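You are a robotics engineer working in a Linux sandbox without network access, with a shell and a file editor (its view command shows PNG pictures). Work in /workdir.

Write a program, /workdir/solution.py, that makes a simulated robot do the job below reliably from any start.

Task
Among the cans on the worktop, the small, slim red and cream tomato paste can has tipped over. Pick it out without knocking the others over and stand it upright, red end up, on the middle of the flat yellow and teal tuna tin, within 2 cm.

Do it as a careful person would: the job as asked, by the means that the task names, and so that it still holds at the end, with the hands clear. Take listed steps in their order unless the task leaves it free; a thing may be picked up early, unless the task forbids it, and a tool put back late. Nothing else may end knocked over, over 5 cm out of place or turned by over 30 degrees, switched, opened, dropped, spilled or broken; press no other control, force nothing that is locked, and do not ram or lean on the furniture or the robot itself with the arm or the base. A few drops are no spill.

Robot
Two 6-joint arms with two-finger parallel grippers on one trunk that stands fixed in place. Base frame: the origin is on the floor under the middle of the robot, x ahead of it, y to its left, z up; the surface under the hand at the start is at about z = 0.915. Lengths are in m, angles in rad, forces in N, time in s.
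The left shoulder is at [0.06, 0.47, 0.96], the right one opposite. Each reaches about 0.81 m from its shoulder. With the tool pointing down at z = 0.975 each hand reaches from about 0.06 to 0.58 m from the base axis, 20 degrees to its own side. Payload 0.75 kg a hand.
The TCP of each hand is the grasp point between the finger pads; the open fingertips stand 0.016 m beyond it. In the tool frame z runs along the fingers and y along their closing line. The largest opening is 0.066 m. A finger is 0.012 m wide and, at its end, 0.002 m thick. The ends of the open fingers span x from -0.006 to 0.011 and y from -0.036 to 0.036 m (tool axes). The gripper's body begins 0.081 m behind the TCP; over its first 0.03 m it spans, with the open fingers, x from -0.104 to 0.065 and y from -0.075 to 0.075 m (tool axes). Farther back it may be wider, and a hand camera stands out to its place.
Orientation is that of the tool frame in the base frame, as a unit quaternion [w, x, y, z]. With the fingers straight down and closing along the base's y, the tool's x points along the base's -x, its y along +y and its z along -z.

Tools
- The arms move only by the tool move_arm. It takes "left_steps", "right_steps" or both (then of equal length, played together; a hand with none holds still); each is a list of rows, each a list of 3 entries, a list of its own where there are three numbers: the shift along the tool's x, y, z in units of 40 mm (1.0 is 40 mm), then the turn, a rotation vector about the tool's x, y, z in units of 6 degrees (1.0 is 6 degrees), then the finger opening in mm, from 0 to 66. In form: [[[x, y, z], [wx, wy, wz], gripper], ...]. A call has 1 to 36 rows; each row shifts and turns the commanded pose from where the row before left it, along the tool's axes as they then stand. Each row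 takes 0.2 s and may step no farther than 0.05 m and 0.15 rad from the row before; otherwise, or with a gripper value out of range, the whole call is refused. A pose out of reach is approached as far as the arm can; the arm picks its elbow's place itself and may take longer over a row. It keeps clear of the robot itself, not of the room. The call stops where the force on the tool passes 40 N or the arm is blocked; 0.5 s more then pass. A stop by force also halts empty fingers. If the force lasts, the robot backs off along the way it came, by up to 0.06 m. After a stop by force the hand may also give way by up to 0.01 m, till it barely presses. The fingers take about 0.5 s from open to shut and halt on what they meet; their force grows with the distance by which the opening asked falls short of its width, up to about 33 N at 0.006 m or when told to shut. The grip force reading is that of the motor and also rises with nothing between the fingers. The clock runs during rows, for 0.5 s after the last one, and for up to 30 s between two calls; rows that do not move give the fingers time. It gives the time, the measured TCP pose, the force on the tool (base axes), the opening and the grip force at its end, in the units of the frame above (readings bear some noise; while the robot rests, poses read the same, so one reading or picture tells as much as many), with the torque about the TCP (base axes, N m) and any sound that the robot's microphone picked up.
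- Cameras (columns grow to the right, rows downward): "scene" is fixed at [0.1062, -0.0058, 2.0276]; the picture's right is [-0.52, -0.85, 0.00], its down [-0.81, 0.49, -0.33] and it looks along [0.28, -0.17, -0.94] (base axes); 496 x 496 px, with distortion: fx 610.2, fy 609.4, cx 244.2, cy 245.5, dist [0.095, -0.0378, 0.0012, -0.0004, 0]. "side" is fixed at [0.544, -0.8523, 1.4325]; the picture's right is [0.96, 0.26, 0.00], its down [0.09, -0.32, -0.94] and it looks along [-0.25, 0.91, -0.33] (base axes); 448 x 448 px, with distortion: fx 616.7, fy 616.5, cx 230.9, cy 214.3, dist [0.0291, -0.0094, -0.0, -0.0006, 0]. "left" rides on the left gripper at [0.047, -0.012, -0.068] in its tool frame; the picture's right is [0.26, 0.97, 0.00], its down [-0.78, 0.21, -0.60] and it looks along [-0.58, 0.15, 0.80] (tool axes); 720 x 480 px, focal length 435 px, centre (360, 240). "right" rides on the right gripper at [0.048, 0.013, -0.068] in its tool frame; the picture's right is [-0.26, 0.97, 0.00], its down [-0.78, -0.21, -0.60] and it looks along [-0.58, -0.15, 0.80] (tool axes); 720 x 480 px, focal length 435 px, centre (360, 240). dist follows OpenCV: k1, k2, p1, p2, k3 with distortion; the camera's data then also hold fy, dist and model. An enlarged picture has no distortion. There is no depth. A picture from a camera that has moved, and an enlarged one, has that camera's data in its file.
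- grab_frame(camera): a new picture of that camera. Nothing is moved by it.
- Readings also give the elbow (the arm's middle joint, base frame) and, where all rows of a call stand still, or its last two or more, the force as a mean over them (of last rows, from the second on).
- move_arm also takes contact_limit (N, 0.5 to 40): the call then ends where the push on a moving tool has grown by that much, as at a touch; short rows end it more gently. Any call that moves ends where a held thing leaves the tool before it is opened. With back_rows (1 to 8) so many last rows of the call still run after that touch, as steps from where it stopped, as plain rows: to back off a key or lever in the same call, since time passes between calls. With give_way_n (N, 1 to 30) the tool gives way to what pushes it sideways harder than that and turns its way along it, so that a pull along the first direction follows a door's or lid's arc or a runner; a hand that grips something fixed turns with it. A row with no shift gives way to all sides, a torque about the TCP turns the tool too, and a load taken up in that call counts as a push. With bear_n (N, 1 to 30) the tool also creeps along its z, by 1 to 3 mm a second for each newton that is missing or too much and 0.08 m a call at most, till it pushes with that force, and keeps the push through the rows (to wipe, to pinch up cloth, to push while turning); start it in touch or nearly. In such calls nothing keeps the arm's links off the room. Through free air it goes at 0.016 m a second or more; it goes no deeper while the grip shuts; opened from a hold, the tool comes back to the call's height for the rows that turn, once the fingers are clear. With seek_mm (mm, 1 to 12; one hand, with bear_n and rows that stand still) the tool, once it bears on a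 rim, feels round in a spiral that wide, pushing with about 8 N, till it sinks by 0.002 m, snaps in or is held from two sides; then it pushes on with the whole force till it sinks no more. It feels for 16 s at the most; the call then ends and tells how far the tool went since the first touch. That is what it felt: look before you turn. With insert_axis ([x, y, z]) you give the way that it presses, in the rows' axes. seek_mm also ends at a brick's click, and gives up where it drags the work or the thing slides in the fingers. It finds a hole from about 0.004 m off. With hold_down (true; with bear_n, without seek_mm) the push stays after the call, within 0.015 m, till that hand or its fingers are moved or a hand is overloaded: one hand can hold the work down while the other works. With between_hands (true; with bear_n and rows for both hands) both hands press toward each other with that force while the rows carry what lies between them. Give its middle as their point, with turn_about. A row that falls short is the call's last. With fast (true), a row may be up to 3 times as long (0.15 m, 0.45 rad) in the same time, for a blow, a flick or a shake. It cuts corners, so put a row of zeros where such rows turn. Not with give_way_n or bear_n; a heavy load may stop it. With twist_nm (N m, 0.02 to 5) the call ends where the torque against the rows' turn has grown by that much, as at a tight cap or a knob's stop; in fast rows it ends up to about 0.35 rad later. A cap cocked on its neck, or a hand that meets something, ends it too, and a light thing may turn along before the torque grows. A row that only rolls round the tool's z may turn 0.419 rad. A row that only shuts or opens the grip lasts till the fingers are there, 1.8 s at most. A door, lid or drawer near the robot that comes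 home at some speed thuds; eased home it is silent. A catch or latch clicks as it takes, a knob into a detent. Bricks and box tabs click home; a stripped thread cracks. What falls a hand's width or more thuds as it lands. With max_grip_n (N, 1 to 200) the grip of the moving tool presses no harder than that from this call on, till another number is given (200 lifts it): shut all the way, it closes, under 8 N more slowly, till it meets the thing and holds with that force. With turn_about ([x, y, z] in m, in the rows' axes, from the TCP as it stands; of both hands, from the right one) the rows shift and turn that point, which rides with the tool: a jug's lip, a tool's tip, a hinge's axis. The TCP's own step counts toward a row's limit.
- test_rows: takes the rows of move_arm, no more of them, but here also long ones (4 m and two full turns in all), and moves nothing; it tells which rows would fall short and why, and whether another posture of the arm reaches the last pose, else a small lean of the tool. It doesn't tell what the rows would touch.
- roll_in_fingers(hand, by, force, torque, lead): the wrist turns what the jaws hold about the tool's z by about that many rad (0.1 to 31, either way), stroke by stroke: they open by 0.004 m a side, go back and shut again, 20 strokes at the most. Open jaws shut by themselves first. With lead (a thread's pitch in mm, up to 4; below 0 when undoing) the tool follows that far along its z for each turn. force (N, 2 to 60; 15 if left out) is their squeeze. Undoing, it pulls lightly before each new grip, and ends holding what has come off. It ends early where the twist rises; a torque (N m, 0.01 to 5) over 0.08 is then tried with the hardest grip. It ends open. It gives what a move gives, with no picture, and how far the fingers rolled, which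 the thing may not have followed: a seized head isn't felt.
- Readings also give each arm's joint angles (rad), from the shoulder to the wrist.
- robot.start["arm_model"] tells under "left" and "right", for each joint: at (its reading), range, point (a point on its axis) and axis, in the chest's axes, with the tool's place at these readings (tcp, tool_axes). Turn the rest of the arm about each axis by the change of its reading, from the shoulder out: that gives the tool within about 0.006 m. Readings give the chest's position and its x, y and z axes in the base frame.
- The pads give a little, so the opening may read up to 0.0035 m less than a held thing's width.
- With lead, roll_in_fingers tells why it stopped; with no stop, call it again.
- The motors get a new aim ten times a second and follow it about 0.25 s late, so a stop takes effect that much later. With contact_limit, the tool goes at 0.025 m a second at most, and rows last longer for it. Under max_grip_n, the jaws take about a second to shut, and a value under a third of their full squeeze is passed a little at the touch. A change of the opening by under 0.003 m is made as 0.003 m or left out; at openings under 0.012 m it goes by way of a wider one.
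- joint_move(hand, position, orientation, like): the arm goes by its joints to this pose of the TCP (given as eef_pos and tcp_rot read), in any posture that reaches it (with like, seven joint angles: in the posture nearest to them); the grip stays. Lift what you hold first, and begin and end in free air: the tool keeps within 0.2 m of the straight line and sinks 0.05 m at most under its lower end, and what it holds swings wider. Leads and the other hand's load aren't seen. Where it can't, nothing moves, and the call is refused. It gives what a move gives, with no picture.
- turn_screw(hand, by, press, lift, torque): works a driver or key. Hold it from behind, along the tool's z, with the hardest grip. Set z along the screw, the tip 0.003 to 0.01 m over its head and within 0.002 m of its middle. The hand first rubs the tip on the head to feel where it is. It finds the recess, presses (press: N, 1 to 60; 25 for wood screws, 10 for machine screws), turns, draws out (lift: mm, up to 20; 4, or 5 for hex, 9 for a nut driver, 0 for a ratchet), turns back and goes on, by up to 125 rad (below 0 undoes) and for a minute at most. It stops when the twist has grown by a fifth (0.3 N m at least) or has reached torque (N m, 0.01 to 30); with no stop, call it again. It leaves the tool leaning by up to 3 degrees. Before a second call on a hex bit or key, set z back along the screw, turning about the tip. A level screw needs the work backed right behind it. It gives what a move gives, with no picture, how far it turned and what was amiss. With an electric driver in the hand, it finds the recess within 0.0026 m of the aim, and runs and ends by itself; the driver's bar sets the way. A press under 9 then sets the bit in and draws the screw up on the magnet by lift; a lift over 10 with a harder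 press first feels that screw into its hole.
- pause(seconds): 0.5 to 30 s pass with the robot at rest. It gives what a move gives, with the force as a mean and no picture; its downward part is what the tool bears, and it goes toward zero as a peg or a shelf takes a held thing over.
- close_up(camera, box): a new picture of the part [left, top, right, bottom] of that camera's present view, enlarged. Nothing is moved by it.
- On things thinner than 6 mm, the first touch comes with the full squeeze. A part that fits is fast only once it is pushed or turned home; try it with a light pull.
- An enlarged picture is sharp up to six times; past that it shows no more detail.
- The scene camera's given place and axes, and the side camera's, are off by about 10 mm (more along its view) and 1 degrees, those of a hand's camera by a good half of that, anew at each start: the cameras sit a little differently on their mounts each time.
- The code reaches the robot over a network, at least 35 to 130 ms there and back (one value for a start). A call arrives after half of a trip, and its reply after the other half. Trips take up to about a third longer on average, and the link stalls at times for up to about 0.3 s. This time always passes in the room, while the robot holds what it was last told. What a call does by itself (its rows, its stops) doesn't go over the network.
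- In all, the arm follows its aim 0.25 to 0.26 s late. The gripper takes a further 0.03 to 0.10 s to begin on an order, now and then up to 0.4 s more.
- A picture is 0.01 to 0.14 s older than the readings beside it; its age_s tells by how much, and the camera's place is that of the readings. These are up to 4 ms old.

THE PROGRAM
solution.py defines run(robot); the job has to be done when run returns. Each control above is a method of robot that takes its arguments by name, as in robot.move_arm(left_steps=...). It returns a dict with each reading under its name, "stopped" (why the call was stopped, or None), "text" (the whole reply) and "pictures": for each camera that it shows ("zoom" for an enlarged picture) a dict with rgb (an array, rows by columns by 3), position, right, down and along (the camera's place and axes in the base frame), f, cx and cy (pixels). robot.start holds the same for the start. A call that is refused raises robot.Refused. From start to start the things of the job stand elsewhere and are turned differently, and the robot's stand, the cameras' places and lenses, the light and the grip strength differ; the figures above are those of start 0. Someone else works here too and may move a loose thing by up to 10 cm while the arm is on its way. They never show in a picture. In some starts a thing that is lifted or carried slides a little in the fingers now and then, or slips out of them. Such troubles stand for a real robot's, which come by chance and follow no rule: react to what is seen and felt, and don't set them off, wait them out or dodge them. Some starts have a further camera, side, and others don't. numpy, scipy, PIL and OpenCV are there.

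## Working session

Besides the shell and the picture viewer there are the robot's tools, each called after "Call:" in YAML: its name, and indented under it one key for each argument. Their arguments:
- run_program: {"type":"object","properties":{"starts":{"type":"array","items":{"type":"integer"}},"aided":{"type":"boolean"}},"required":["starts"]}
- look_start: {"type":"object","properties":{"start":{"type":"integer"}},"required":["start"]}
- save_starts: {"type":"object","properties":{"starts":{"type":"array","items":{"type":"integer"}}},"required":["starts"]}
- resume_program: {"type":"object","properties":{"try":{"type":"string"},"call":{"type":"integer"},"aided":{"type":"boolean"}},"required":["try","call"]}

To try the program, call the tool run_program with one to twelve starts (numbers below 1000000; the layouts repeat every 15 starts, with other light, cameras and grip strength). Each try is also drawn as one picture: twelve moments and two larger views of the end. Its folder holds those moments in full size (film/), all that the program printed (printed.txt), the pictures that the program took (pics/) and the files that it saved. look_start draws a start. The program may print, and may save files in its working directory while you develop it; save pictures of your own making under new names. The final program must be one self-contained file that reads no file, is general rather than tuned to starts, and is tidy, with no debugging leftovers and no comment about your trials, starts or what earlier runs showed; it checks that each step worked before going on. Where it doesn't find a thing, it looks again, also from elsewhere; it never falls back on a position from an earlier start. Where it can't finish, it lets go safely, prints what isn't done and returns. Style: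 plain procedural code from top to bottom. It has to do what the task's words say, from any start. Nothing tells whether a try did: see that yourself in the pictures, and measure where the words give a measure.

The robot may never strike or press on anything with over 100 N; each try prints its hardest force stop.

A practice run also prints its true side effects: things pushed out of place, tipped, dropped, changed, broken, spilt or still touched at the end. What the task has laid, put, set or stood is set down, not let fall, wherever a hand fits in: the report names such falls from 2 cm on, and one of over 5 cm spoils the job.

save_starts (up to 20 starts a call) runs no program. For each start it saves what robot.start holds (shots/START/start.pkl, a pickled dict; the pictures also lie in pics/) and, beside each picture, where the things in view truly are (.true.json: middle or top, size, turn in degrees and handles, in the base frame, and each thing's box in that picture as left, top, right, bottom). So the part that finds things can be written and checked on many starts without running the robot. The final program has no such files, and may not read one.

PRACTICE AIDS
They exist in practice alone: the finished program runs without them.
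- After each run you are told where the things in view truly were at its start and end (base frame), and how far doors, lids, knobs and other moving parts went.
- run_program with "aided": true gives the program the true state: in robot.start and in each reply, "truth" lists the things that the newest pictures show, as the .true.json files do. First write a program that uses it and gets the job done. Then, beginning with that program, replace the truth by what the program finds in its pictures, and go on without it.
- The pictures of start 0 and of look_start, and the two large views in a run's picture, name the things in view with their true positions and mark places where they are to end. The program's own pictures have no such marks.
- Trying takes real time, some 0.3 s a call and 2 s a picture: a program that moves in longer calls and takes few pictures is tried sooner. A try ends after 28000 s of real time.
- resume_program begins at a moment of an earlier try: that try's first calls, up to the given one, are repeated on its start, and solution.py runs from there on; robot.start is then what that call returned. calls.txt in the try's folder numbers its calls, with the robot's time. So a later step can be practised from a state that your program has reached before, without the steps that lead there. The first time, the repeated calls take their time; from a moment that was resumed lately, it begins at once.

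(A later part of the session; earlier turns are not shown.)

```bash
cd /workdir && cat build.sh && wc -l src/*.py && cat src/00_head.py src/10_move.py
```

```text
#!/bin/bash
# build.sh [dev files...]: solution.py = src/*.py + dev files
cd /workdir; cat src/*.py "$@" > solution.py; python3 -c "import ast;ast.parse(open('solution.py').read())" && wc -l solution.py
  150 src/00_head.py
   71 src/10_move.py
  222 src/20_see.py
  239 src/25_survey.py
  244 src/30_plan.py
  191 src/40_job.py
 1117 total
"""Stand the tipped-over tomato paste can, red end up, on the middle of the tuna tin.

The program repeats one cycle: survey the worktop, plan one pick-and-place that brings the can
nearer to its goal, and carry it out under the eye of the hand camera. As a rule the can is
first stood up on a free spot of the worktop and then lifted onto the tin.
"""
import itertools
from functools import partial

import cv2
import numpy as np
from scipy import ndimage
from scipy.spatial.transform import Rotation

# ---------------------------------------------------------------- things (m)

TABLE = 0.915
CAN_R, CAN_H = 0.027, 0.085
TIN_R, TIN_H = 0.043, 0.040
RED_BAND = (-0.002, 0.039)      # along the can's axis, from its middle
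LABEL_LINE = -0.05              # where a label's two colours meet, as a share of half the height
LID_BEADS = (0.73, 0.50)        # rings pressed into the lids, as shares of the radius
TALL = 0.125                    # height taken for everything else on the worktop
UP = np.array([0.0, 0.0, 1.0])
WORK_CENTRE = np.array([0.42, 0.0, TABLE])
MAP_LOW, MAP_HIGH, MAP_CELL = np.array([0.10, -0.50]), np.array([0.80, 0.50]), 0.002

# ---------------------------------------------------------------- robot

HANDS = ("left", "right")
SHOULDER = {"left": np.array([0.06, 0.47, 0.96]), "right": np.array([0.06, -0.47, 0.96])}
MIRROR = {"left": -1.0, "right": 1.0}
UPPER_ARM, UPPER_ARM_BEND = np.hypot(0.06, 0.3), np.arctan2(0.06, 0.3)
FOREARM, WRIST_TO_TCP = 0.3, 0.2
TOOL_AT_ZERO = np.array([[0.0, 0, 1], [0, 1, 0], [-1, 0, 0]])
# Joint ranges, short of a straight elbow or wrist; plans keep to narrower ones that leave room for corrections.
FULL_RANGE = np.array([[-3.05, -1.81, 0.37, -2.9, 0.24, -3.05], [3.05, 1.22, 3.1, 2.9, 2.2, 3.05]])
PLAN_RANGE = np.array([[-2.9, -1.7, 0.75, -2.6, 0.40, -2.9], [2.9, 1.15, 3.0, 2.6, 2.1, 2.9]])
# A joint trails its command by about this much (rad) in the direction in which it moves.
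JOINT_LAG = np.array([0.003, 0.015, 0.007, 0.004, 0.003, 0.003])
OPEN, SHUT = 66, 0
HOVER = 0.025                   # from this height the can is lowered by feel
LEAST_MARGIN = 0.007            # room kept from other things, unless the can is hemmed in
ATTEMPTS = 16                   # pick-and-places at most
# Balls (x, y, z, radius in the tool frame) that cover the open gripper.
GRIPPER_BALLS = np.array(
    [[x, side * y, z, r] for side in (1, -1) for x, y, z, r in (
        (0.0, 0.034, 0.010, 0.007), (0.0, 0.037, -0.012, 0.013), (0.0, 0.040, -0.035, 0.020),
        (0.016, 0.044, -0.062, 0.018), (-0.016, 0.044, -0.062, 0.018),
        (0.016, 0.058, -0.098, 0.022), (-0.016, 0.058, -0.098, 0.022),
        (0.016, 0.020, -0.100, 0.024), (-0.016, 0.020, -0.100, 0.024),
        (0.048, 0.012, -0.080, 0.018), (-0.098, 0.008, -0.120, 0.022), (-0.072, 0.008, -0.142, 0.024))]
    + [[0.0, 0.0, -0.145, 0.040], [0.0, 0.0, -0.200, 0.040]])
FOREARM_RADIUS = 0.035
# The outline of an open finger as the hand camera sees it (tool frame): outer edge, tip, inner edge.
FINGER_EDGES = np.array([[(0.0159, 0.0500, -0.0200), (0.0083, 0.0351, 0.0161)],
                         [(0.0083, 0.0329, 0.0161), (-0.0014, 0.0329, 0.0161)],
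                         [(-0.0014, 0.0329, 0.0161), (-0.0139, 0.0362, -0.0200)]])
MOUNT_PLAY = np.array([0.005] * 3 + [0.007] * 3)    # how far a hand camera may sit off its place (m, rad)


class Retry(Exception):
    """A step did not work out; the job goes on from a new survey."""


# ---------------------------------------------------------------- geometry and kinematics

def unit(v):
    return v / np.linalg.norm(v, axis=-1, keepdims=True)


def level(angle):
    """The horizontal unit vector at this angle from the base's x."""
    return np.array([np.cos(angle), np.sin(angle), 0.0])


def turn(axis, angles):
    """Rotation matrices about coordinate axis 0, 1 or 2."""
    return Rotation.from_rotvec(np.outer(angles, np.eye(3)[axis])).as_matrix()


def standing(can):
    return abs(can["axis"][2]) > 0.8


def mirrored(can):
    """The pose that has the red band in the same place, but the cream end on its other side."""
    return dict(can, centre=can["centre"] + sum(RED_BAND) * can["axis"], axis=-can["axis"])


def half_height(axis):
    """How high the can's middle is above its lowest point."""
    return CAN_H / 2 * abs(axis[2]) + CAN_R * np.hypot(*axis[:2])


def ring(centre, axis, radius, count):
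    """Points of a circle, and their outward directions."""
    u = unit(np.cross(axis, np.eye(3)[np.argmin(np.abs(axis))]))
    angles = np.arange(count) * 2 * np.pi / count
    out = np.outer(np.cos(angles), u) + np.outer(np.sin(angles), np.cross(axis, u))
    return centre + radius * out, out


def forward(hand, joints):
    """TCP places, tool axes and elbow places for rows of six joint angles."""
    q, sign = np.atleast_2d(joints), MIRROR[hand]
    base = turn(2, sign * q[:, 0])
    elbow = SHOULDER[hand] + (base @ turn(1, q[:, 1] + UPPER_ARM_BEND))[:, :, 2] * UPPER_ARM
    fore = base @ turn(1, q[:, 1] + q[:, 2] - np.pi / 2)
    axes = fore @ turn(0, sign * q[:, 3]) @ turn(1, q[:, 4]) @ turn(0, sign * q[:, 5]) @ TOOL_AT_ZERO
    return elbow + fore[:, :, 0] * FOREARM + axes[:, :, 2] * WRIST_TO_TCP, axes, elbow


def inverse(hand, places, axes):
    """Rows of joint angles for TCP poses; a pose beyond reach gives a nearly straight elbow."""
    places, axes, sign = np.atleast_2d(places), np.reshape(axes, (-1, 3, 3)), MIRROR[hand]
    wrist = places - axes[:, :, 2] * WRIST_TO_TCP - SHOULDER[hand]
    span = np.clip(np.linalg.norm(wrist, axis=1), 0.05, UPPER_ARM + FOREARM - 0.002)
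    yaw = np.arctan2(wrist[:, 1], wrist[:, 0])
    lean = (np.arctan2(np.hypot(wrist[:, 0], wrist[:, 1]), wrist[:, 2])
            - np.arccos((UPPER_ARM ** 2 + span ** 2 - FOREARM ** 2) / (2 * UPPER_ARM * span)))
    bend = np.pi - np.arccos((UPPER_ARM ** 2 + FOREARM ** 2 - span ** 2) / (2 * UPPER_ARM * FOREARM))
    m = (turn(2, yaw) @ turn(1, lean + bend - np.pi / 2)).transpose(0, 2, 1) @ axes @ TOOL_AT_ZERO.T
    return np.stack([sign * yaw, lean - UPPER_ARM_BEND, bend + UPPER_ARM_BEND,
                     sign * np.arctan2(m[:, 1, 0], -m[:, 2, 0]), np.arccos(np.clip(m[:, 0, 0], -1, 1)),
                     sign * np.arctan2(m[:, 0, 1], m[:, 0, 2])], axis=1)


def in_range(joints, limits):
    return bool(np.all(joints > limits[0]) and np.all(joints < limits[1]))


def swing(start, end, step=0.04):
    """A path on which all joints turn evenly."""
    return np.linspace(start, end, int(np.abs(end - start).max() / step) + 2)


def line(hand, start, end, step=0.01):
    """A path on which the TCP runs straight while the wrist turns the way its joints allow."""
    ends = forward(hand, [start, end])[0]
    count = int(max(np.linalg.norm(ends[1] - ends[0]) / step, np.abs(end - start).max() / (8 * step))) + 2
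    axes = forward(hand, np.linspace(start, end, count))[1]
    return inverse(hand, np.linspace(ends[0], ends[1], count), axes)


def line_through(hand, postures, step=0.01):
    parts = [line(hand, a, b, step)[1:] for a, b in zip(postures, postures[1:])]
    return np.vstack([postures[0]] + parts)


# ---------------------------------------------------------------- moving

def take_readings(state, reply):
    for hand in HANDS:
        arm = state[hand]
        w, x, y, z = reply[hand + "_tcp_rot"]
        arm["place"] = np.array(reply[hand + "_eef_pos"])
        arm["axes"] = Rotation.from_quat([x, y, z, w]).as_matrix()
        arm["joints"] = inverse(hand, arm["place"], arm["axes"])[0]
        arm["width"] = reply[hand + "_grip_width"]


def send_rows(robot, state, hand, rows):
    for first in range(0, len(rows), 36):
        reply = robot.move_arm(**{hand + "_steps": rows[first:first + 36]})
        take_readings(state, reply)
        if reply["stopped"]:
            state[hand]["sense"] = np.zeros(6)
            raise Retry(f"the {hand} arm was stopped: {reply['stopped']}")


def follow(robot, state, hand, path, step=0.015):
    """Run along a joint path that begins at the present posture, leading each joint by its lag."""
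    arm = state[hand]
    aims, turned_at = [path[0] + JOINT_LAG * arm["sense"]], path[0].copy()
    for joints in path[1:]:
        moving = np.abs(joints - turned_at) > 0.002
        arm["sense"] = np.where(moving, np.sign(joints - turned_at), arm["sense"])
        turned_at = np.where(moving, joints, turned_at)
        aims.append(joints + JOINT_LAG * arm["sense"])
    places, axes, _ = forward(hand, aims)
    turns = Rotation.from_matrix(axes[:-1].transpose(0, 2, 1) @ axes[1:]).magnitude()
    effort = np.maximum(np.linalg.norm(np.diff(places, axis=0), axis=1) / step, turns / min(0.12, 7 * step))
    done = np.concatenate([[0.0], np.cumsum(effort + 1e-6)])
    marks = np.linspace(0.0, done[-1], int(done[-1]) + 2)
    places, axes, _ = forward(hand, np.stack([np.interp(marks, done, a) for a in np.transpose(aims)], axis=1))
    shifts = np.einsum("nij,ni->nj", axes[:-1], np.diff(places, axis=0)) / 0.04
    turns = Rotation.from_matrix(axes[:-1].transpose(0, 2, 1) @ axes[1:]).as_rotvec(degrees=True) / 6
    rows = [[shift.tolist(), spin.tolist(), arm["grip"]] for shift, spin in zip(shifts, turns)]
    send_rows(robot, state, hand, rows)


def posture(hand, place, *choices):
    """Joint angles for a TCP place, with the first choice of tool axes that the arm can take there."""
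    for axes in choices:
        joints = inverse(hand, place, axes)[0]
        if in_range(joints, FULL_RANGE):
            return joints
    raise Retry(f"a pose is out of the {hand} arm's reach")


def go_to(robot, state, hand, goal, within=0.002):
    """Move straight to a posture, and correct till the readings agree with it."""
    arm, place = state[hand], forward(hand, goal)[0][0]
    for _ in range(3):
        follow(robot, state, hand, line(hand, arm["joints"], goal, 0.004), 0.012)
        if np.linalg.norm(arm["place"] - place) < within:
            return
    if np.linalg.norm(arm["place"] - place) > within + 0.005:
        raise Retry(f"the {hand} arm does not get to its aim")


def set_grip(robot, state, hand, opening):
    state[hand]["grip"] = opening
    send_rows(robot, state, hand, [[[0, 0, 0], [0, 0, 0], opening]] * 3)


def holding(arm):
    return arm["grip"] == SHUT and abs(arm["width"] - 2 * CAN_R) < 0.009
```

```bash
cd /workdir && cat src/20_see.py
```

```text
# ---------------------------------------------------------------- seeing: pictures and fits

def camera_axes(picture):
    return np.array([picture["right"], picture["down"], picture["along"]])


def to_pixels(picture, seen):
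    """Pixels of points that are given in the camera's own frame."""
    return seen[..., :2] / np.maximum(seen[..., 2:], 0.005) * picture["f"] + [picture["cx"] - 0.5, picture["cy"] - 0.5]


def project(picture, points):
    return to_pixels(picture, (points - picture["position"]) @ camera_axes(picture).T)


def at_height(picture, points, height):
    """Points moved along their lines of sight to this height."""
    sight = points - picture["position"]
    return picture["position"] + sight * (height - picture["position"][2]) / sight[..., 2:]


def sample(image, pixels):
    """An image's values at pixels; zero outside it."""
    rows = np.clip(pixels, -9, 9999).astype(np.float32).reshape(len(pixels), -1, 2)
    values = cv2.remap(image, rows, None, cv2.INTER_LINEAR, borderValue=0)
    return values.reshape(pixels.shape[:-1] + image.shape[2:])


def blurred(image, sigma):
    return cv2.GaussianBlur(image.astype(np.float32), (0, 0), sigma)


def red_map(picture):
    """1 where the picture has the red of the can's label, 0 elsewhere."""
    r, g, b = cv2.split(blurred(picture["rgb"], 0.7))
    redness = (r - np.maximum(g, b) - np.abs(g - b - 0.07 * r)) / (r + 8)
    return np.clip((redness - 0.28) / 0.22, 0, 1)


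def edge_map(picture, sigma, hidden=None):
    """Per pixel: the edges' doubled direction, scaled by their clearness, and whether it is in view."""
    image = blurred(np.log(picture["rgb"] + 25.0), 0.8)
    dx, dy = (cv2.Sobel(image, cv2.CV_32F, *order, scale=1 / 8) for order in ((1, 0), (0, 1)))
    xx, yy, xy = (blurred(np.mean(a * b, axis=2), sigma) for a, b in ((dx, dx), (dy, dy), (dx, dy)))
    strength = xx + yy
    in_view = np.ones_like(xx) if hidden is None else 1 - hidden.astype(np.float32)
    scale = in_view / (strength + blurred(strength, 2 * sigma + 1) + 0.012 ** 2)
    return np.dstack([(xx - yy) * scale, 2 * xy * scale, in_view])


def skin(picture, centres, axes, radii, heights, shares):
    """Pixels of points on cylinders. Shares from -1 to 1 go round the side in view, 1 to 3 round the back."""
    frame = camera_axes(picture).T
    centres, axes = (centres - picture["position"]) @ frame, np.broadcast_to(axes, centres.shape) @ frame
    front = np.sum(centres * axes, axis=1, keepdims=True) * axes - centres + 1e-9
    half = np.arccos(np.minimum(radii / np.linalg.norm(front, axis=1, keepdims=True), 1))
    angles = np.where(shares <= 1, shares * half, half + (shares - 1) * (np.pi - half))
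    parts = np.stack(np.broadcast_arrays(radii * np.cos(angles), radii * np.sin(angles), heights), axis=-1)
    return to_pixels(picture, centres[:, None] + parts @ np.stack([unit(front), np.cross(axes, unit(front)), axes], 1))


def outline_score(picture, edges, centres, axes, radius, length, count=24):
    """How well edges back the rims, sides, label line and lid beads of a tin can at these poses."""
    run = np.linspace(-1, 1, count)
    curves = [(1, 1, run), (1, -1, run), (1, LABEL_LINE, run), (1, run, -1), (1, run, 1)]
    on_lid = [(1, 1, run + 2)] + [(bead, 1, 2 * run + 1) for bead in LID_BEADS]
    radii, heights, shares = np.array([np.broadcast_arrays(*curve) for curve in curves + on_lid]).transpose(1, 0, 2)
    rise = np.sum((picture["position"] - centres) * axes, axis=1)[:, None, None] / (length / 2)
    lid = np.arange(len(radii))[:, None] >= len(curves)
    heights = np.where(lid, np.sign(rise), heights).reshape(len(centres), -1)
    pixels = skin(picture, centres, axes, radius * radii.ravel(), heights * length / 2, shares.ravel())
    pixels = pixels.reshape(len(centres), -1, count, 2)
    dx, dy = np.moveaxis(np.gradient(pixels, axis=2), -1, 0)
    span = np.hypot(dx, dy) + 1e-6
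    a, b, in_view = np.moveaxis(sample(edges, pixels), -1, 0)
    weight = span * np.where(lid, np.abs(rise) > 1, 1)
    backed = np.sum(weight * (a * (dy ** 2 - dx ** 2) - b * 2 * dx * dy) / span ** 2, axis=(1, 2))
    return 2 * backed / np.sum(weight * (0.85 * in_view + 0.15), axis=(1, 2))


def band_score(picture, red, centres, axes):
    """How well red fills the can's red band at these poses, and ends at its border."""
    (low, high), gap = RED_BAND, 0.002
    across, along = np.sin(np.linspace(-1.4, 1.4, 11)), np.linspace(low + gap, high - gap, 6)
    across = np.arcsin(across * 0.95) / (np.pi / 2)
    inside = [(CAN_R, height, across) for height in along]
    outside = [(CAN_R, height, across) for height in (low - 3 * gap, high + gap)]
    outside += [(CAN_R + gap, np.linspace(low, high, 11), side) for side in (-1, 1)]
    points = np.array([np.broadcast_arrays(*row) for row in inside + outside]).transpose(1, 0, 2).reshape(3, -1)
    values = sample(red, skin(picture, centres, axes, *points)).reshape(len(centres), -1, 11, 2)
    means = [np.mean(part[..., 0], axis=(1, 2)) / (0.85 * np.mean(part[..., 1], axis=(1, 2)) + 0.15)
             for part in (values[:, :len(inside)], values[:, len(inside):])]
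    return means[0] - means[1]


def band_gaps(picture, sights, centres, axes):
    """How far lines of sight pass outside (above zero) or inside the border of the can's red band."""
    origin = picture["position"] - centres
    rise, slope = np.sum(origin * axes, axis=1, keepdims=True), axes @ sights.T
    front, flat = origin - rise * axes, 1.001 - slope ** 2
    nearest = -(front @ sights.T) / flat
    miss = np.sqrt(np.maximum(np.sum(front ** 2, axis=1, keepdims=True) - nearest ** 2 * flat, 0))
    height = rise + slope * (nearest - np.sqrt(np.maximum(CAN_R ** 2 - miss ** 2, 0) / flat))
    return np.maximum(miss - CAN_R, np.maximum(RED_BAND[0] - height, height - RED_BAND[1]) * np.sqrt(flat))


def red_border(picture, guess, reach):
    """Lines of sight to the borders of the red patches that lie within reach of a guessed red band."""
    width = int(0.0012 * picture["f"] / np.linalg.norm(guess["centre"] - picture["position"]) / 2) * 2 + 1
    red = cv2.morphologyEx((red_map(picture) > 0.5).astype(np.uint8), cv2.MORPH_OPEN, np.ones((max(width, 3),) * 2))
    borders = cv2.findContours(red, cv2.RETR_EXTERNAL, cv2.CHAIN_APPROX_NONE)[0]
    pixels = np.vstack([np.zeros((0, 2))] + [border[:, 0] for border in borders if len(border) > 12 * width])
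    pixels = pixels[np.all((pixels > 2) & (pixels < np.array(red.shape[::-1]) - 3), axis=1)]
    seen = (pixels + 0.5 - [picture["cx"], picture["cy"]]) / picture["f"]
    sights = unit(np.column_stack([seen, np.ones(len(seen))]) @ camera_axes(picture))
    sights = sights[band_gaps(picture, sights, guess["centre"][None], guess["axis"][None])[0] < reach]
    return sights[::len(sights) // 300 + 1]


def border_score(picture, sights, slack, centres, axes):
    """The share of the red border that lies on the band's border, less what sticks out of the band."""
    gaps = band_gaps(picture, sights, centres, axes) / slack
    return np.sum(1 / (1 + gaps ** 2) - np.clip(gaps / 3 - 0.3, 0, 1), axis=1) / max(len(sights), 1)


def tin_scorer(picture, sigma, hidden=None):
    edges = edge_map(picture, sigma, hidden)
    return lambda centres, axes: outline_score(picture, edges, centres, axes, TIN_R, TIN_H)


def can_scorer(picture, sigma, hidden=None):
    edges = edge_map(picture, sigma, hidden)
    red = np.dstack([blurred(red_map(picture), sigma) * edges[..., 2], edges[..., 2]])
    return lambda centres, axes: (outline_score(picture, edges, centres, axes, CAN_R, CAN_H)
                                  + band_score(picture, red, centres, axes))


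def near_can_scorer(picture, sigma, sights, distance):
    edges, slack = edge_map(picture, sigma), max(sigma * distance / picture["f"], 0.0005)
    return lambda centres, axes: (0.3 * outline_score(picture, edges, centres, axes, CAN_R, CAN_H)
                                  + border_score(picture, sights, slack, centres, axes))


def climb(scores, size, rounds=8, count=300):
    """The best point for a series of ever finer scores, sought round zero by the cross-entropy method."""
    random = np.random.default_rng(0)
    best, mean, spread = np.zeros(size), np.zeros(size), np.eye(size)
    for score in scores:
        for _ in range(rounds):
            tries = np.vstack([best, random.multivariate_normal(mean, spread, count)])
            values = score(tries) - 0.004 * np.sum(tries ** 2, axis=1)
            elite = tries[np.argsort(-values)[:count // 10]]
            best, steps = elite[0], elite - mean
            mean, spread = elite.mean(axis=0), 0.3 * spread + 0.7 * steps.T @ steps / len(steps)
    return best, score(best[None])[0]


def fit_pose(picture, scorer, guess, aside, depth, tilt, **options):
    """A cylinder's best pose near a guess; the numbers say how far off that may be (m, m, rad).

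    A guess that is pinched between the fingers has hardly any play along their closing line.
    """
    sight, pinch = guess["centre"] - picture["position"], guess.get("pinch", np.zeros(3))
    play = np.eye(3) - 0.92 * np.outer(pinch, pinch)
    shifts = np.vstack([ring(0, unit(sight), aside, 4)[0][:2], unit(sight) * depth]) @ play
    tips = ring(0, guess["axis"], tilt, 4)[0][:2] @ play

    def poses(tries):
        return guess["centre"] + tries[:, :3] @ shifts, unit(guess["axis"] + tries[:, 3:] @ tips)

    coarse = max(0.3 * aside * picture["f"] / np.linalg.norm(sight), 2.0)
    scores = [scorer(picture, sigma, **options) for sigma in np.geomspace(coarse, 1.2, 4)]
    best, score = climb([lambda tries, score=score: score(*poses(tries)) for score in scores], 5)
    centres, axes = poses(best[None])
    return dict(centre=centres[0], axis=axes[0], score=score)


def fit_can_near(picture, guess, aside, tilt):
    """The can's pose in a hand camera's picture, by its whole look and then by the border of its red; or None."""
    rough = fit_pose(picture, can_scorer, guess, aside, aside, tilt)
    fine = fit_pose(picture, near_can_scorer, dict(guess, centre=rough["centre"]), 0.006, 0.015, 1.3 * tilt,
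                    sights=red_border(picture, rough, 0.015),
                    distance=np.linalg.norm(rough["centre"] - picture["position"]))
    look = can_scorer(picture, 2.0)(fine["centre"][None], fine["axis"][None])[0]
    return dict(fine, score=fine["score"] + look) if fine["score"] > 0.3 and look > 0.95 else None


def wrong_way_round(picture, can, guess):
    """Whether the mirrored pose both matches the outline better and is nearer to where the can should be."""
    poses = (can, mirrored(can))
    centres, axes = (np.array([pose[part] for pose in poses]) for part in ("centre", "axis"))
    looks = outline_score(picture, edge_map(picture, 2.0), centres, axes, CAN_R, CAN_H)
    misses = np.abs(centres[:, 2] - guess["centre"][2])
    return looks[1] > looks[0] + 0.08 and (misses[1] < misses[0] or not standing(can))


def remounted(picture, mount):
    """A hand camera's picture with the camera where it really sits: shifted and turned in its own frame."""
    axes = camera_axes(picture)
    right, down, along = Rotation.from_rotvec(mount[3:]).as_matrix().T @ axes
    return dict(picture, position=picture["position"] + mount[:3] @ axes, right=right, down=down, along=along)


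def find_mount(picture, arm):
    """How a hand camera sits on its mount, from where it sees the dark, open fingers."""
    lines = np.array([np.linspace(a, b, 16)[1:-1] for a, b in FINGER_EDGES])
    lines = np.vstack([lines, lines[:, ::-1] * [1, -1, 1]]) @ arm["axes"].T + arm["place"]
    seen = (lines - picture["position"]) @ camera_axes(picture).T
    light = np.clip(np.mean(picture["rgb"], axis=2) / np.percentile(picture["rgb"], 80), 0.2, 0.6) / 0.4 - 0.5

    def score(tries, image, gap):
        mounts = (tries * MOUNT_PLAY)[:, None, None]
        shifted = seen - mounts[..., :3]
        pixels = to_pixels(picture, shifted - np.cross(mounts[..., 3:], shifted))
        outward = gap * unit(pixels[:, :, -1:] - pixels[:, :, :1])[..., ::-1] * [-1, 1]
        outer, inner = sample(image, pixels + outward), sample(image, pixels - outward)
        return np.mean((outer[..., 0] - inner[..., 0]) * outer[..., 1] * inner[..., 1], axis=(1, 2))

    images = {sigma: np.dstack([blurred(light, sigma), np.ones(light.shape, np.float32)]) for sigma in (24, 10, 4, 1.5)}
    return climb([partial(score, image=image, gap=sigma) for sigma, image in images.items()], 6)[0] * MOUNT_PLAY
```

```bash
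cd /workdir && cat src/25_survey.py
```

```text
# ---------------------------------------------------------------- seeing: the worktop

def map_points(height):
    x, y = np.meshgrid(*(np.arange(low, high, MAP_CELL) for low, high in zip(MAP_LOW, MAP_HIGH)), indexing="ij")
    return np.stack([x, y, np.full_like(x, height)], axis=-1)


def disc(radius):
    return cv2.getStructuringElement(cv2.MORPH_ELLIPSE, (2 * int(round(radius)) + 1,) * 2)


def zoom(robot, camera, whole, centre, reach):
    """A close-up of what lies within reach of a point; 'whole' is a full picture from the same place."""
    size = np.array(whole["rgb"].shape[1::-1])
    half = np.clip(whole["f"] * reach / ((centre - whole["position"]) @ whole["along"]), 20, size.min() / 2)
    middle = np.clip(project(whole, centre), half, size - half)
    box = [int(value) for value in (*(middle - half), *(middle + half))]
    return robot.close_up(camera=camera, box=box)["pictures"]["zoom"]


def from_above(robot, centre=WORK_CENTRE, reach=0.42):
    return zoom(robot, "scene", robot.start["pictures"]["scene"], centre, reach)


def worktop_tone(picture):
    """The colour of the bare, lit worktop."""
    middle = ring(WORK_CENTRE, UP, np.random.default_rng(0).uniform(0, 0.2, (900, 1)), 900)[0]
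    colours = sample(blurred(picture["rgb"], 0.9), project(picture, middle))
    return np.median(colours[np.argsort(colours[:, 0])[400:800]], axis=0)


def worktop_masks(picture, tone):
    """The pixels of the worktop as a whole, and of all that is not bare worktop; shade and glare count as bare."""
    per_cm = 0.01 * picture["f"] / np.linalg.norm(WORK_CENTRE - picture["position"])
    rgb = cv2.GaussianBlur(picture["rgb"], (0, 0), 0.9)
    around = np.maximum(cv2.medianBlur(rgb, 2 * int(6 * per_cm) + 1), tone)
    glare = np.all(rgb >= around, axis=2)
    image = np.log((np.where(glare[..., None], around, rgb) + 10.0) / (tone + 10.0))
    light = image.mean(axis=2)
    tint = np.linalg.norm(image - light[..., None], axis=2)
    rough = np.abs(blurred(image, 0.6) - blurred(image, 2.0)).max(axis=2)
    plain = (tint < 0.08 - 0.08 * np.minimum(light, 0)) & (light > -1.15) & (rough < 0.03)
    labels, count = ndimage.label(cv2.morphologyEx(plain.astype(np.uint8), cv2.MORPH_OPEN, disc(0.5 * per_cm)))
    lit_area = np.bincount(labels[light > -0.3], minlength=count + 1)[1:] / per_cm ** 2
    top = cv2.convexHull(cv2.findNonZero((labels == 1 + np.argmax(lit_area)).astype(np.uint8)))
    things = cv2.morphologyEx(np.isin(labels, 1 + np.flatnonzero(lit_area > 30), invert=True).astype(np.uint8),
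                              cv2.MORPH_OPEN, disc(0.6 * per_cm))
    things |= cv2.dilate(things, disc(1.2 * per_cm)) & (rgb[..., 2] > around[..., 2] + 30)
    things = cv2.morphologyEx(things, cv2.MORPH_CLOSE, disc(0.6 * per_cm))
    return cv2.fillConvexPoly(np.zeros_like(things), top, 1), things


def distance_to(cells):
    """Distance from the marked cells of a map; below zero inside them."""
    return (ndimage.distance_transform_edt(~cells) - ndimage.distance_transform_edt(cells)) * MAP_CELL


def covered(mask, picture, height):
    """The map's cells that, raised to this height, fall on a picture's mask."""
    return sample(mask.astype(np.float32), project(picture, map_points(height))) > 0.5


def worktop_maps(picture, top, things, can, tin):
    """Maps of the distance to the worktop's edge, to anything on it and to anything tall but can and tin."""
    cells, worktop = map_points(TABLE)[..., :2], covered(top, picture, TABLE)
    offset = cells - can["centre"][:2]
    from_can = np.linalg.norm(offset, axis=-1) - CAN_R
    if not standing(can):
        along = unit(can["axis"][:2])
        from_can = np.maximum(np.abs(offset @ along) - CAN_H / 2, np.abs(offset @ (along[::-1] * [1, -1])) - CAN_R)
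    others = (np.maximum.accumulate(worktop, axis=0) & (from_can > 0.008)
              & (np.linalg.norm(cells - tin[:2], axis=-1) > TIN_R + 0.008))
    layers = np.array([covered(things, picture, TABLE + height) for height in np.linspace(0.005, 0.09, 9)])
    maps = dict(to_edge=distance_to(~worktop))
    for name, marked, least in (("to_things", layers[0], 0.008), ("to_tall", layers.mean(axis=0) > 0.8, 0.017)):
        solid = cv2.morphologyEx((marked & others).astype(np.uint8), cv2.MORPH_OPEN, disc(least / MAP_CELL))
        maps[name] = distance_to(solid > 0)
    return maps


def trust(hints, centres):
    """What is added to the score of poses near places where the thing has just been seen."""
    return sum(weight * (np.linalg.norm((centres - place)[..., :2], axis=-1) < 0.05) for place, weight in hints)


def likely_poses(score, spots, axes, count, hints=()):
    """The best poses on a grid of spots and axes, no two alike: one for each hint, and so many more."""
    if not len(spots):
        return []
    parts = np.array_split(spots, len(spots) // 2000 + 1)
    scores = np.array([np.concatenate([score(part, axis[None]) for part in parts]) for axis in axes])
    best, which, poses = scores.max(axis=0), scores.argmax(axis=0), []
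    for allowed in [trust([hint], spots) > 0 for hint in hints] + [True] * count:
        at = np.argmax(best * allowed)
        if np.max(best * allowed) > 0:
            poses.append(dict(centre=spots[at], axis=axes[which[at]], score=best[at]))
            best[np.linalg.norm(spots - spots[at], axis=1) < 0.03] = 0
    return poses


def likely_cans(picture, worktop, hints):
    score = can_scorer(picture, 1.2)
    near_red = distance_to(covered(red_map(picture), picture, TABLE + CAN_R)) < 0.02
    upright = map_points(TABLE + CAN_H / 2)[::2, ::2][worktop[::2, ::2]]
    lying = map_points(TABLE + CAN_R)[::2, ::2][(worktop & near_red)[::2, ::2]]
    return (likely_poses(score, upright, [UP], 7, hints)
            + likely_poses(score, lying, [level(angle) for angle in np.radians(np.arange(0, 360, 15))], 2))


def likely_tins(picture, worktop, hints, can):
    spots = map_points(TABLE + TIN_H / 2)[::2, ::2][worktop[::2, ::2]]
    return likely_poses(tin_scorer(picture, 1.2, hidden_by(picture, can, 0.002)), spots, [UP], 6, hints)


def hidden_by(picture, can, margin):
    """The pixels that the can covers, and those within a margin of it."""
    rims = [ring(can["centre"] + end * (CAN_H / 2 + margin) * can["axis"], can["axis"], CAN_R + margin, 24)[0]
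            for end in (-1, 1)]
    corners = cv2.convexHull(project(picture, np.vstack(rims)).astype(np.int32))
    return cv2.fillConvexPoly(np.zeros(picture["rgb"].shape[:2], np.uint8), corners, 1)


def fit_can(picture, guess):
    """The can's pose in a close-up, whichever way round fits better."""
    other, tilt = (dict(guess, axis=-guess["axis"]), 0.012) if standing(guess) else (mirrored(guess), 0.05)
    return max((fit_pose(picture, can_scorer, pose, 0.005, 0.025, tilt) for pose in (guess, other)),
               key=lambda pose: pose["score"])


def fit_tin(picture, guess, can):
    """The tin's pose in a close-up. A wide lid adds to the score, and so does teal low on the side."""
    tin = fit_pose(picture, tin_scorer, guess, 0.004, 0.02, 0.015, hidden=hidden_by(picture, can, 0.002))
    image, centre, axis = blurred(picture["rgb"], 0.7), tin["centre"], tin["axis"]
    heights, shares = np.repeat(np.linspace(-0.4, -0.12, 4) * TIN_H, 15), np.tile(np.linspace(-0.7, 0.7, 15), 4)
    side = sample(image, skin(picture, centre[None], axis[None], TIN_R, heights, shares))[0]
    lid = sample(image, project(picture, ring(centre + axis * TIN_H / 2, axis, 0.85 * TIN_R, 40)[0]))
    r, g, b = np.transpose(side / (np.median(lid, axis=0) + 1))
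    teal, nearer = np.mean((b > 1.2 * r) & (b > 1.04 * g)), centre[2] - guess["centre"][2]
    return dict(tin, score=tin["score"] + min(teal, 0.2) + 2 * min(nearer, 0.03))


def best_match(robot, camera, whole, guesses, hints, fit, sure):
    """The guess that stands up best to a close look, refined."""
    best = dict(centre=np.zeros(3), axis=UP, score=0.0)
    for guess in sorted(guesses, key=lambda guess: -guess["score"] - trust(hints, guess["centre"])):
        pose = fit(zoom(robot, camera, whole, guess["centre"], 0.09), guess)
        sunk = guess["centre"][2] - pose["centre"][2]    # a smaller look-alike fits only below the worktop
        pose["score"] += trust(hints, guess["centre"]) - 6 * max(sunk - 0.02, 0)
        best = max(best, pose, key=lambda pose: pose["score"])
        if best["score"] > sure:
            break
    return best


def find_can_and_tin(robot, camera, whole, picture, worktop, can_hints=(), tin_hints=()):
    """The best matches for can and tin in a picture, which is a part of the camera's whole view."""
    can = best_match(robot, camera, whole, likely_cans(picture, worktop, can_hints), can_hints, fit_can, 1.35)
    tins = likely_tins(picture, worktop, tin_hints, can)
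    return can, best_match(robot, camera, whole, tins, tin_hints, partial(fit_tin, can=can), 0.95)


def look_from(robot, state, camera, worktop):
    """Search with the side camera, or with a hand's camera from high above the things."""
    if camera not in HANDS:
        whole = robot.start["pictures"][camera]
        return find_can_and_tin(robot, camera, whole, zoom(robot, camera, whole, WORK_CENTRE, 0.35), worktop)
    arm = state[camera]
    place = arm["place"] * [1, 0.6, 1] + 0.06 * UP
    sight = unit(WORK_CENTRE - place)
    side = unit(np.cross(UP, sight))
    axes = np.column_stack([np.cross(side, sight), side, sight]) @ turn(1, [0.5])[0]
    follow(robot, state, camera, swing(arm["joints"], posture(camera, place, axes)), 0.03)
    picture = robot.grab_frame(camera=camera)["pictures"][camera]
    found = find_can_and_tin(robot, camera, picture, picture, worktop)
    follow(robot, state, camera, swing(arm["joints"], arm["home"]), 0.03)
    return found


def at_rest(picture, can, tin, red_end):
    """The can's pose and the middle of the tin's lid, each brought to the height at which it has to rest.

    Little of a standing can's label shows from above, so the hand cameras' word on its red end holds.
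    """
    lid = at_height(picture, tin["centre"] + tin["axis"] * TIN_H / 2, TABLE + TIN_H)
    axis = red_end if standing(can) else unit(can["axis"] * [1, 1, abs(can["axis"][2]) > 0.25])
    rise = half_height(axis)
    on_tin = np.linalg.norm(at_height(picture, can["centre"], lid[2] + rise)[:2] - lid[:2]) < TIN_R
    centre = at_height(picture, can["centre"], (lid[2] if on_tin else TABLE) + rise)
    return dict(centre=centre, axis=axis, on_tin=on_tin), lid


def survey(robot, state):
    """Where can, tin and everything else are now, as the overhead camera shows them.

    If it is not sure of can or tin, the other cameras in turn look for them and give it hints.
    """
    can_hints, tin_hints = [(state["can_at"], state["can_trust"])], [(state["tin_at"], 0.15)]
    for helper in [name for name in ("side", *HANDS) if name in robot.start["pictures"]] + [None]:
        overview = from_above(robot)
        tone = worktop_tone(overview)
        top, things = worktop_masks(overview, tone)
        worktop = distance_to(covered(top, overview, TABLE)) < 0.02
        can, tin = find_can_and_tin(robot, "scene", robot.start["pictures"]["scene"], overview, worktop,
                                    can_hints, tin_hints)
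        if can["score"] > 0.9 and tin["score"] > 0.6:
            can, tin = at_rest(overview, can, tin, state["red_end"])
            state.update(can_at=can["centre"], tin_at=tin)
            maps = worktop_maps(overview, top, things, can, tin)
            return dict(maps, can=can, tin=tin, tone=tone, failed=state["failed"])
        if helper:
            for pose, hints, least in zip(look_from(robot, state, helper, worktop), (can_hints, tin_hints), (1.15, 0.8)):
                if pose["score"] > least:
                    hints.append((pose["centre"], 0.35))
    raise Retry("the can and the tin are not both to be seen")


def check_nothing_moved(robot, world):
    """Bare worktop where the tin or a tall thing stood means that someone has moved it."""
    overview, cells = from_above(robot), map_points(TABLE)[..., :2]
    taken = (world["to_tall"] < -0.008) | (np.linalg.norm(cells - world["tin"][:2], axis=-1) < TIN_R - 0.008)
    taken &= np.linalg.norm(cells - WORK_CENTRE[:2], axis=-1) < 0.33
    vacated = taken & ~covered(worktop_masks(overview, world["tone"])[1], overview, TABLE + TIN_H)
    if vacated.any() and distance_to(vacated).min() < -0.009:
        raise Retry("something on the worktop has been moved")


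def check_tin_below(robot, world, can):
    """The hand hides much of the tin, so look for one that shows beside the place where it was."""
    picture, centre = from_above(robot, world["tin"], 0.17), world["tin"] - UP * TIN_H / 2
    light = blurred(picture["rgb"].mean(axis=2), 1.5)
    arm = cv2.dilate((light < 0.45 * np.percentile(light, 85)).astype(np.uint8), disc(5))
    score = tin_scorer(picture, 1.5, arm | hidden_by(picture, can, 0.01))
    spots = map_points(centre[2])
    away = np.linalg.norm(spots - centre, axis=-1)
    beside = likely_poses(score, spots[(away > 0.012) & (away < 0.11) & (world["to_tall"] > 0.03)], [UP], 1)
    if beside and beside[0]["score"] > max(0.45, score(centre[None], UP[None])[0]):
        raise Retry("the tin has been moved")
```

```bash
cd /workdir && cat src/30_plan.py
```

```text
# ---------------------------------------------------------------- planning

def lookup(grid, points):
    """Values of a worktop map below these points."""
    cells = np.round((points[..., :2] - MAP_LOW) / MAP_CELL).astype(int)
    return grid[np.clip(cells[..., 0], 0, grid.shape[0] - 1), np.clip(cells[..., 1], 0, grid.shape[1] - 1)]


def gaps(world, points):
    """Distances of points from the worktop, from the tin and from the tall things."""
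    height = points[..., 2] - TABLE
    beside_tin = np.linalg.norm(points[..., :2] - world["tin"][:2], axis=-1) - TIN_R
    found = [height]
    for beside, above in ((beside_tin, height - TIN_H), (lookup(world["to_tall"], points), height - TALL)):
        outside = np.hypot(np.maximum(beside, 0), np.maximum(above, 0))
        found.append(outside + np.minimum(np.maximum(beside, above), 0))
    return np.stack(found, axis=-1)


def arm_balls(hand, path):
    """Centres (per posture) and radii of the balls that cover gripper and forearm."""
    places, axes, elbows = forward(hand, path)
    gripper = places[:, None] + GRIPPER_BALLS[:, :3] @ axes.transpose(0, 2, 1)
    share = np.linspace(0, 1, 7)[:-1, None]
    forearm = elbows[:, None] * (1 - share) + gripper[:, -1:] * share
    return np.concatenate([gripper, forearm], axis=1), np.append(GRIPPER_BALLS[:, 3], [FOREARM_RADIUS] * 6)


def arm_clear(world, hand, path, margin):
    """Whether the arm can run along a path and keep this far from everything."""
    path = np.atleast_2d(path)
    if not in_range(path, PLAN_RANGE) or np.any(np.abs(np.diff(path, axis=0)) > 0.3):
        return False
    centres, radii = arm_balls(hand, path)
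    room = gaps(world, centres) - radii[:, None]
    room[:, radii < 0.015, :2] += 0.6 * max(margin, 0)    # fingertips have to come near what the can rests on
    return bool(np.all(room > [max(0.6 * margin, 0.002), 0.7 * margin, margin]))


def load_clear(world, hand, path, held, margin):
    """Whether the held can keeps its distance; it may be near things only where it rests."""
    places, axes, _ = forward(hand, path)
    rims = np.vstack([ring(held["centre"] + along * CAN_H * held["axis"], held["axis"], CAN_R, 12)[0]
                      for along in (-0.5, 0.0, 0.5)])
    room = gaps(world, places[:, None] + rims @ axes.transpose(0, 2, 1)).min(axis=1)
    needed = np.full_like(room, margin)
    for end in (0, -1):
        travel = np.linalg.norm(places - places[end], axis=1)[:, None]
        needed = np.minimum(needed, room[end] - 0.004 + 0.25 * travel)
    return bool(np.all(room >= needed))


def grasp_pose(can, grasp):
    """The TCP pose for a grasp: the fingers come along 'toward', leaning toward one end of the can."""
    end = grasp["end"] * can["axis"]
    toward = unit(grasp["toward"] - (grasp["toward"] @ end) * end)
    cos, sin = np.cos(grasp["lean"]), np.sin(grasp["lean"])
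    x, z = -cos * end - sin * toward, cos * toward - sin * end
    place = can["centre"] + grasp["along"] * end + grasp["deep"] * toward
    return place, np.column_stack([x, np.cross(z, x), z])


def headings(hand, centre):
    """Level directions from which a hand may come to a place, the handiest first."""
    outward = np.arctan2(*(centre - SHOULDER[hand])[1::-1])
    return [level(outward + MIRROR[hand] * np.radians(a)) for a in (-35, -50, -20, 35, 0, 20, 50, -70, 70)]


def downward(can, roll):
    """The direction down onto a lying can, rolled about it by so many degrees."""
    return Rotation.from_rotvec(can["axis"] * roll, degrees=True).apply(-UP)


def handy_grasps(can, to_stand):
    """Ways to take the can by its middle, the handiest first."""
    hands = sorted(HANDS, key=lambda hand: np.linalg.norm(can["centre"] - SHOULDER[hand]))
    if standing(can):
        end = np.sign(can["axis"][2])
        ways = [(hand, toward, end, lean) for lean in ((45, 55, 35) if to_stand else (30, 20))
                for hand in hands for toward in headings(hand, can["centre"])]
    else:
        leans = [(1, lean) for lean in (32, 38, 26, 21)]
        if not to_stand:
            leans = [(end, lean) for lean in (0, 15, 30, -15, -30) for end in (1, -1)]
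        ways = [(hand, downward(can, roll), end, lean)
                for roll in (0, 10, -10) for end, lean in leans for hand in hands]
    return [dict(hand=hand, toward=toward, end=end, lean=np.radians(lean), along=0.008, deep=0.003)
            for hand, toward, end, lean in ways]


def all_grasps(can, to_stand):
    """The handy grasps and those for a can that is hemmed in: with the fingertips, off its middle, from any side."""
    if standing(can):
        ways = itertools.product((0.008, 0.022), (35, 55, 20, 70, 85), [np.sign(can["axis"][2])],
                                 [level(angle) for angle in np.radians(np.arange(0, 360, 15))], HANDS)
    else:
        ways = itertools.product((0.008, 0.022, -0.018), (0, 20, -20, 40, 55), (1, -1),
                                 [downward(can, roll) for roll in (0, 15, -15, 25, -25)], HANDS)
    return handy_grasps(can, to_stand) + [
        dict(hand=hand, toward=toward, end=end, lean=np.radians(lean), along=along, deep=-0.005 * (lean < 60))
        for along, lean, end, toward, hand in ways]


def times_failed(world, grasp):
    return sum(other["hand"] == grasp["hand"] and other["toward"] @ grasp["toward"] > 0.95 for other in world["failed"])


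def way_in(world, can, grasp, margin):
    """How a hand gets to a grasp or away from it: the step back and the posture for a first look."""
    hand = grasp["hand"]
    place, axes = grasp_pose(can, grasp)
    at_can = inverse(hand, place, axes)[0]
    if not arm_clear(world, hand, at_can, margin):
        return None
    for slant in (20, 10, 0):
        back = 0.06 * (np.sin(np.radians(slant)) * axes[:, 0] - np.cos(np.radians(slant)) * axes[:, 2])
        near = inverse(hand, place + back, axes)[0]
        if not arm_clear(world, hand, line(hand, near, at_can), margin):
            continue
        for pitch, distance in itertools.product((15, 25, 5, -15, -30), (0.15, 0.19)):
            tipped = axes @ turn(1, [-np.radians(pitch)])[0]
            if standing(can):
                tipped = axes @ turn(1, [np.radians(pitch)])[0]
            far = inverse(hand, place + tipped @ np.array([0.30, 0, -0.95]) * distance, tipped)[0]
            if (arm_clear(world, hand, far, margin + 0.02)
                    and arm_clear(world, hand, line(hand, far, near), margin)):
                return dict(at_can=at_can, back=back, near=near, far=far)
    return None


def way_across(world, hand, start, end, held, margin, rises):
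    """The lowest way found on which the can is carried between two postures, as a list of postures."""
    places, axes, _ = forward(hand, [start, end])
    inward = unit((SHOULDER[hand] - places[0]) * [1, 1, 0])
    backward = -axes[0][:, 2] * [1, 1, 0]
    onward = (places[1] - places[0]) * [1, 1, 0]
    asides = [0.04 * backward, 0.03 * inward, 0 * UP, 0.1 * backward, 0.06 * inward, 0.3 * onward]
    for rise in rises:
        height = places[:, 2].max() + rise
        for aside in asides:
            tops = np.array([places[0] + aside, places[1]])
            tops[:, 2] = height
            postures = [start, *inverse(hand, tops, axes), end]
            if in_range(np.array(postures), PLAN_RANGE):
                path = line_through(hand, postures)
                if arm_clear(world, hand, path, margin) and load_clear(world, hand, path, held, max(margin, LEAST_MARGIN)):
                    return postures
    return None


def plan_move(world, can, goal, care, known):
    """A whole pick-and-place from one pose of the can to another, or None."""
    grasps, margin, rises = care
    key = (*can["centre"], standing(goal), margin)
    if key not in known:
        fresh = [grasp for grasp in grasps(can, standing(goal)) if times_failed(world, grasp) < 3]
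        found = ((grasp, way_in(world, can, grasp, margin)) for grasp in fresh)
        known[key] = [(grasp, way) for grasp, way in found if way]
    for grasp, entry in known[key]:
        hand = grasp["hand"]
        place, axes = grasp_pose(can, grasp)
        held = dict(centre=(can["centre"] - place) @ axes, axis=can["axis"] @ axes)
        towards = headings(hand, goal["centre"]) if standing(goal) else [-UP]
        if standing(can) and standing(goal):
            towards = sorted([grasp["toward"]] + towards, key=lambda toward: -toward @ grasp["toward"])[:3]
        for toward in towards:
            release = dict(grasp, toward=toward)
            leave = way_in(world, goal, release, max(margin, LEAST_MARGIN))
            across = leave and way_across(world, hand, entry["at_can"], leave["at_can"], held, margin, rises)
            if across:
                return dict(hand=hand, can=can, goal=goal, grasp=grasp, release=release,
                            entry=entry, across=across, leave=leave, held=held)
    return None


def free_spots(world, room):
    """Places on the bare worktop, well away from its edge, the nearest to can and tin first."""
    spots = np.array([[x, y, TABLE] for x in np.arange(0.25, 0.55, 0.025) for y in np.arange(-0.35, 0.35, 0.025)])
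    to_tin = np.linalg.norm(spots[:, :2] - world["tin"][:2], axis=1)
    to_can = np.linalg.norm(spots[:, :2] - world["can"]["centre"][:2], axis=1)
    to_edge, to_things = lookup(world["to_edge"], spots), lookup(world["to_things"], spots)
    cost = to_can + 1.3 * to_tin - 1.5 * np.minimum(to_edge, 0.12) - np.minimum(to_things, 0.11)
    good = (to_edge > room + 0.035) & (to_things > room + 0.025) & (to_tin > TIN_R + room + 0.045)
    return spots[good][np.argsort(cost[good])][:40]


def best_move(world, cares):
    """The pick-and-place that brings the job forward most: onto the tin, else upright, else into the open."""
    can, known = world["can"], {}
    on_tin = dict(centre=world["tin"] + UP * CAN_H / 2, axis=UP, on_tin=True)
    for care in cares if can["axis"][2] > 0.8 else ():
        move = plan_move(world, can, on_tin, care, known)
        if move:
            return move
    for care in cares if can["axis"][2] > -0.8 else ():
        for spot in free_spots(world, CAN_R + max(care[1], LEAST_MARGIN)):
            stood = dict(centre=spot + UP * CAN_H / 2, axis=UP, on_tin=False)
            move = plan_move(world, can, stood, care, known)
            if move and plan_move(world, stood, on_tin, care, known):
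                return move
    for care in cares:
        for spot, angle in itertools.product(free_spots(world, CAN_H / 2 + max(care[1], LEAST_MARGIN)), (180, 135, 225)):
            laid = dict(centre=spot + UP * CAN_R, axis=level(np.radians(angle)), on_tin=False)
            move = plan_move(world, can, laid, care, known)
            if move:
                return move
    return None


def choose_move(world):
    """The best move, with a handy grasp if there is one, carried low and with the widest berth to be had."""
    low, high = (0.028, 0.045, 0.065), (0.028, 0.045, 0.065, 0.10, 0.16)
    usual = [(0.025, low), (0.018, low), (0.012, low), (0.018, high), (0.012, high), (LEAST_MARGIN, high)]
    move = best_move(world, [(handy_grasps, margin, rises) for margin, rises in usual])
    for margin in (0.012, LEAST_MARGIN, 0.002, -0.003):    # the map draws things somewhat too large
        move = move or best_move(world, [(all_grasps, margin, high)])
    if not move:
        world["failed"].clear()
        raise Retry("there is no safe way to move the can")
    return move


def way_through_air(world, hand, start, end, can_places):
    """A path for the empty hand over all things, the can included: the lowest with room, else the roomiest."""
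    cells = map_points(TABLE)[..., :2]
    to_cans = [np.linalg.norm(cells - place[:2], axis=-1) - CAN_H / 2 for place in can_places]
    world = dict(world, to_tall=np.min([world["to_tall"], *to_cans], axis=0))
    places, axes, _ = forward(hand, [start, end])
    inward, ways = unit((SHOULDER[hand] - places) * [1, 1, 0]), []
    for height, aside in itertools.product((1.08, 1.13, 1.19), (0.0, 0.04, -0.04)):
        rises = np.maximum(height - places[:, 2:], 0)
        tops = inverse(hand, places + rises * UP + aside * inward * (rises > 0), axes)
        path = np.vstack([line(hand, start, tops[0]), swing(*tops), line(hand, tops[1], end)])
        centres, radii = arm_balls(hand, path)
        room = (gaps(world, centres) - radii[:, None]).min(axis=2)
        lack = np.max(np.minimum(np.minimum(room[0], room[-1]) - 0.003, 0.045) - room)
        if not in_range(path, FULL_RANGE) or np.abs(np.diff(path, axis=0)).max() > 0.3:
            lack += 0.03
        if lack <= 0:
            return path
        ways.append((lack, path))
    return min(ways, key=lambda way: way[0])[1]
```

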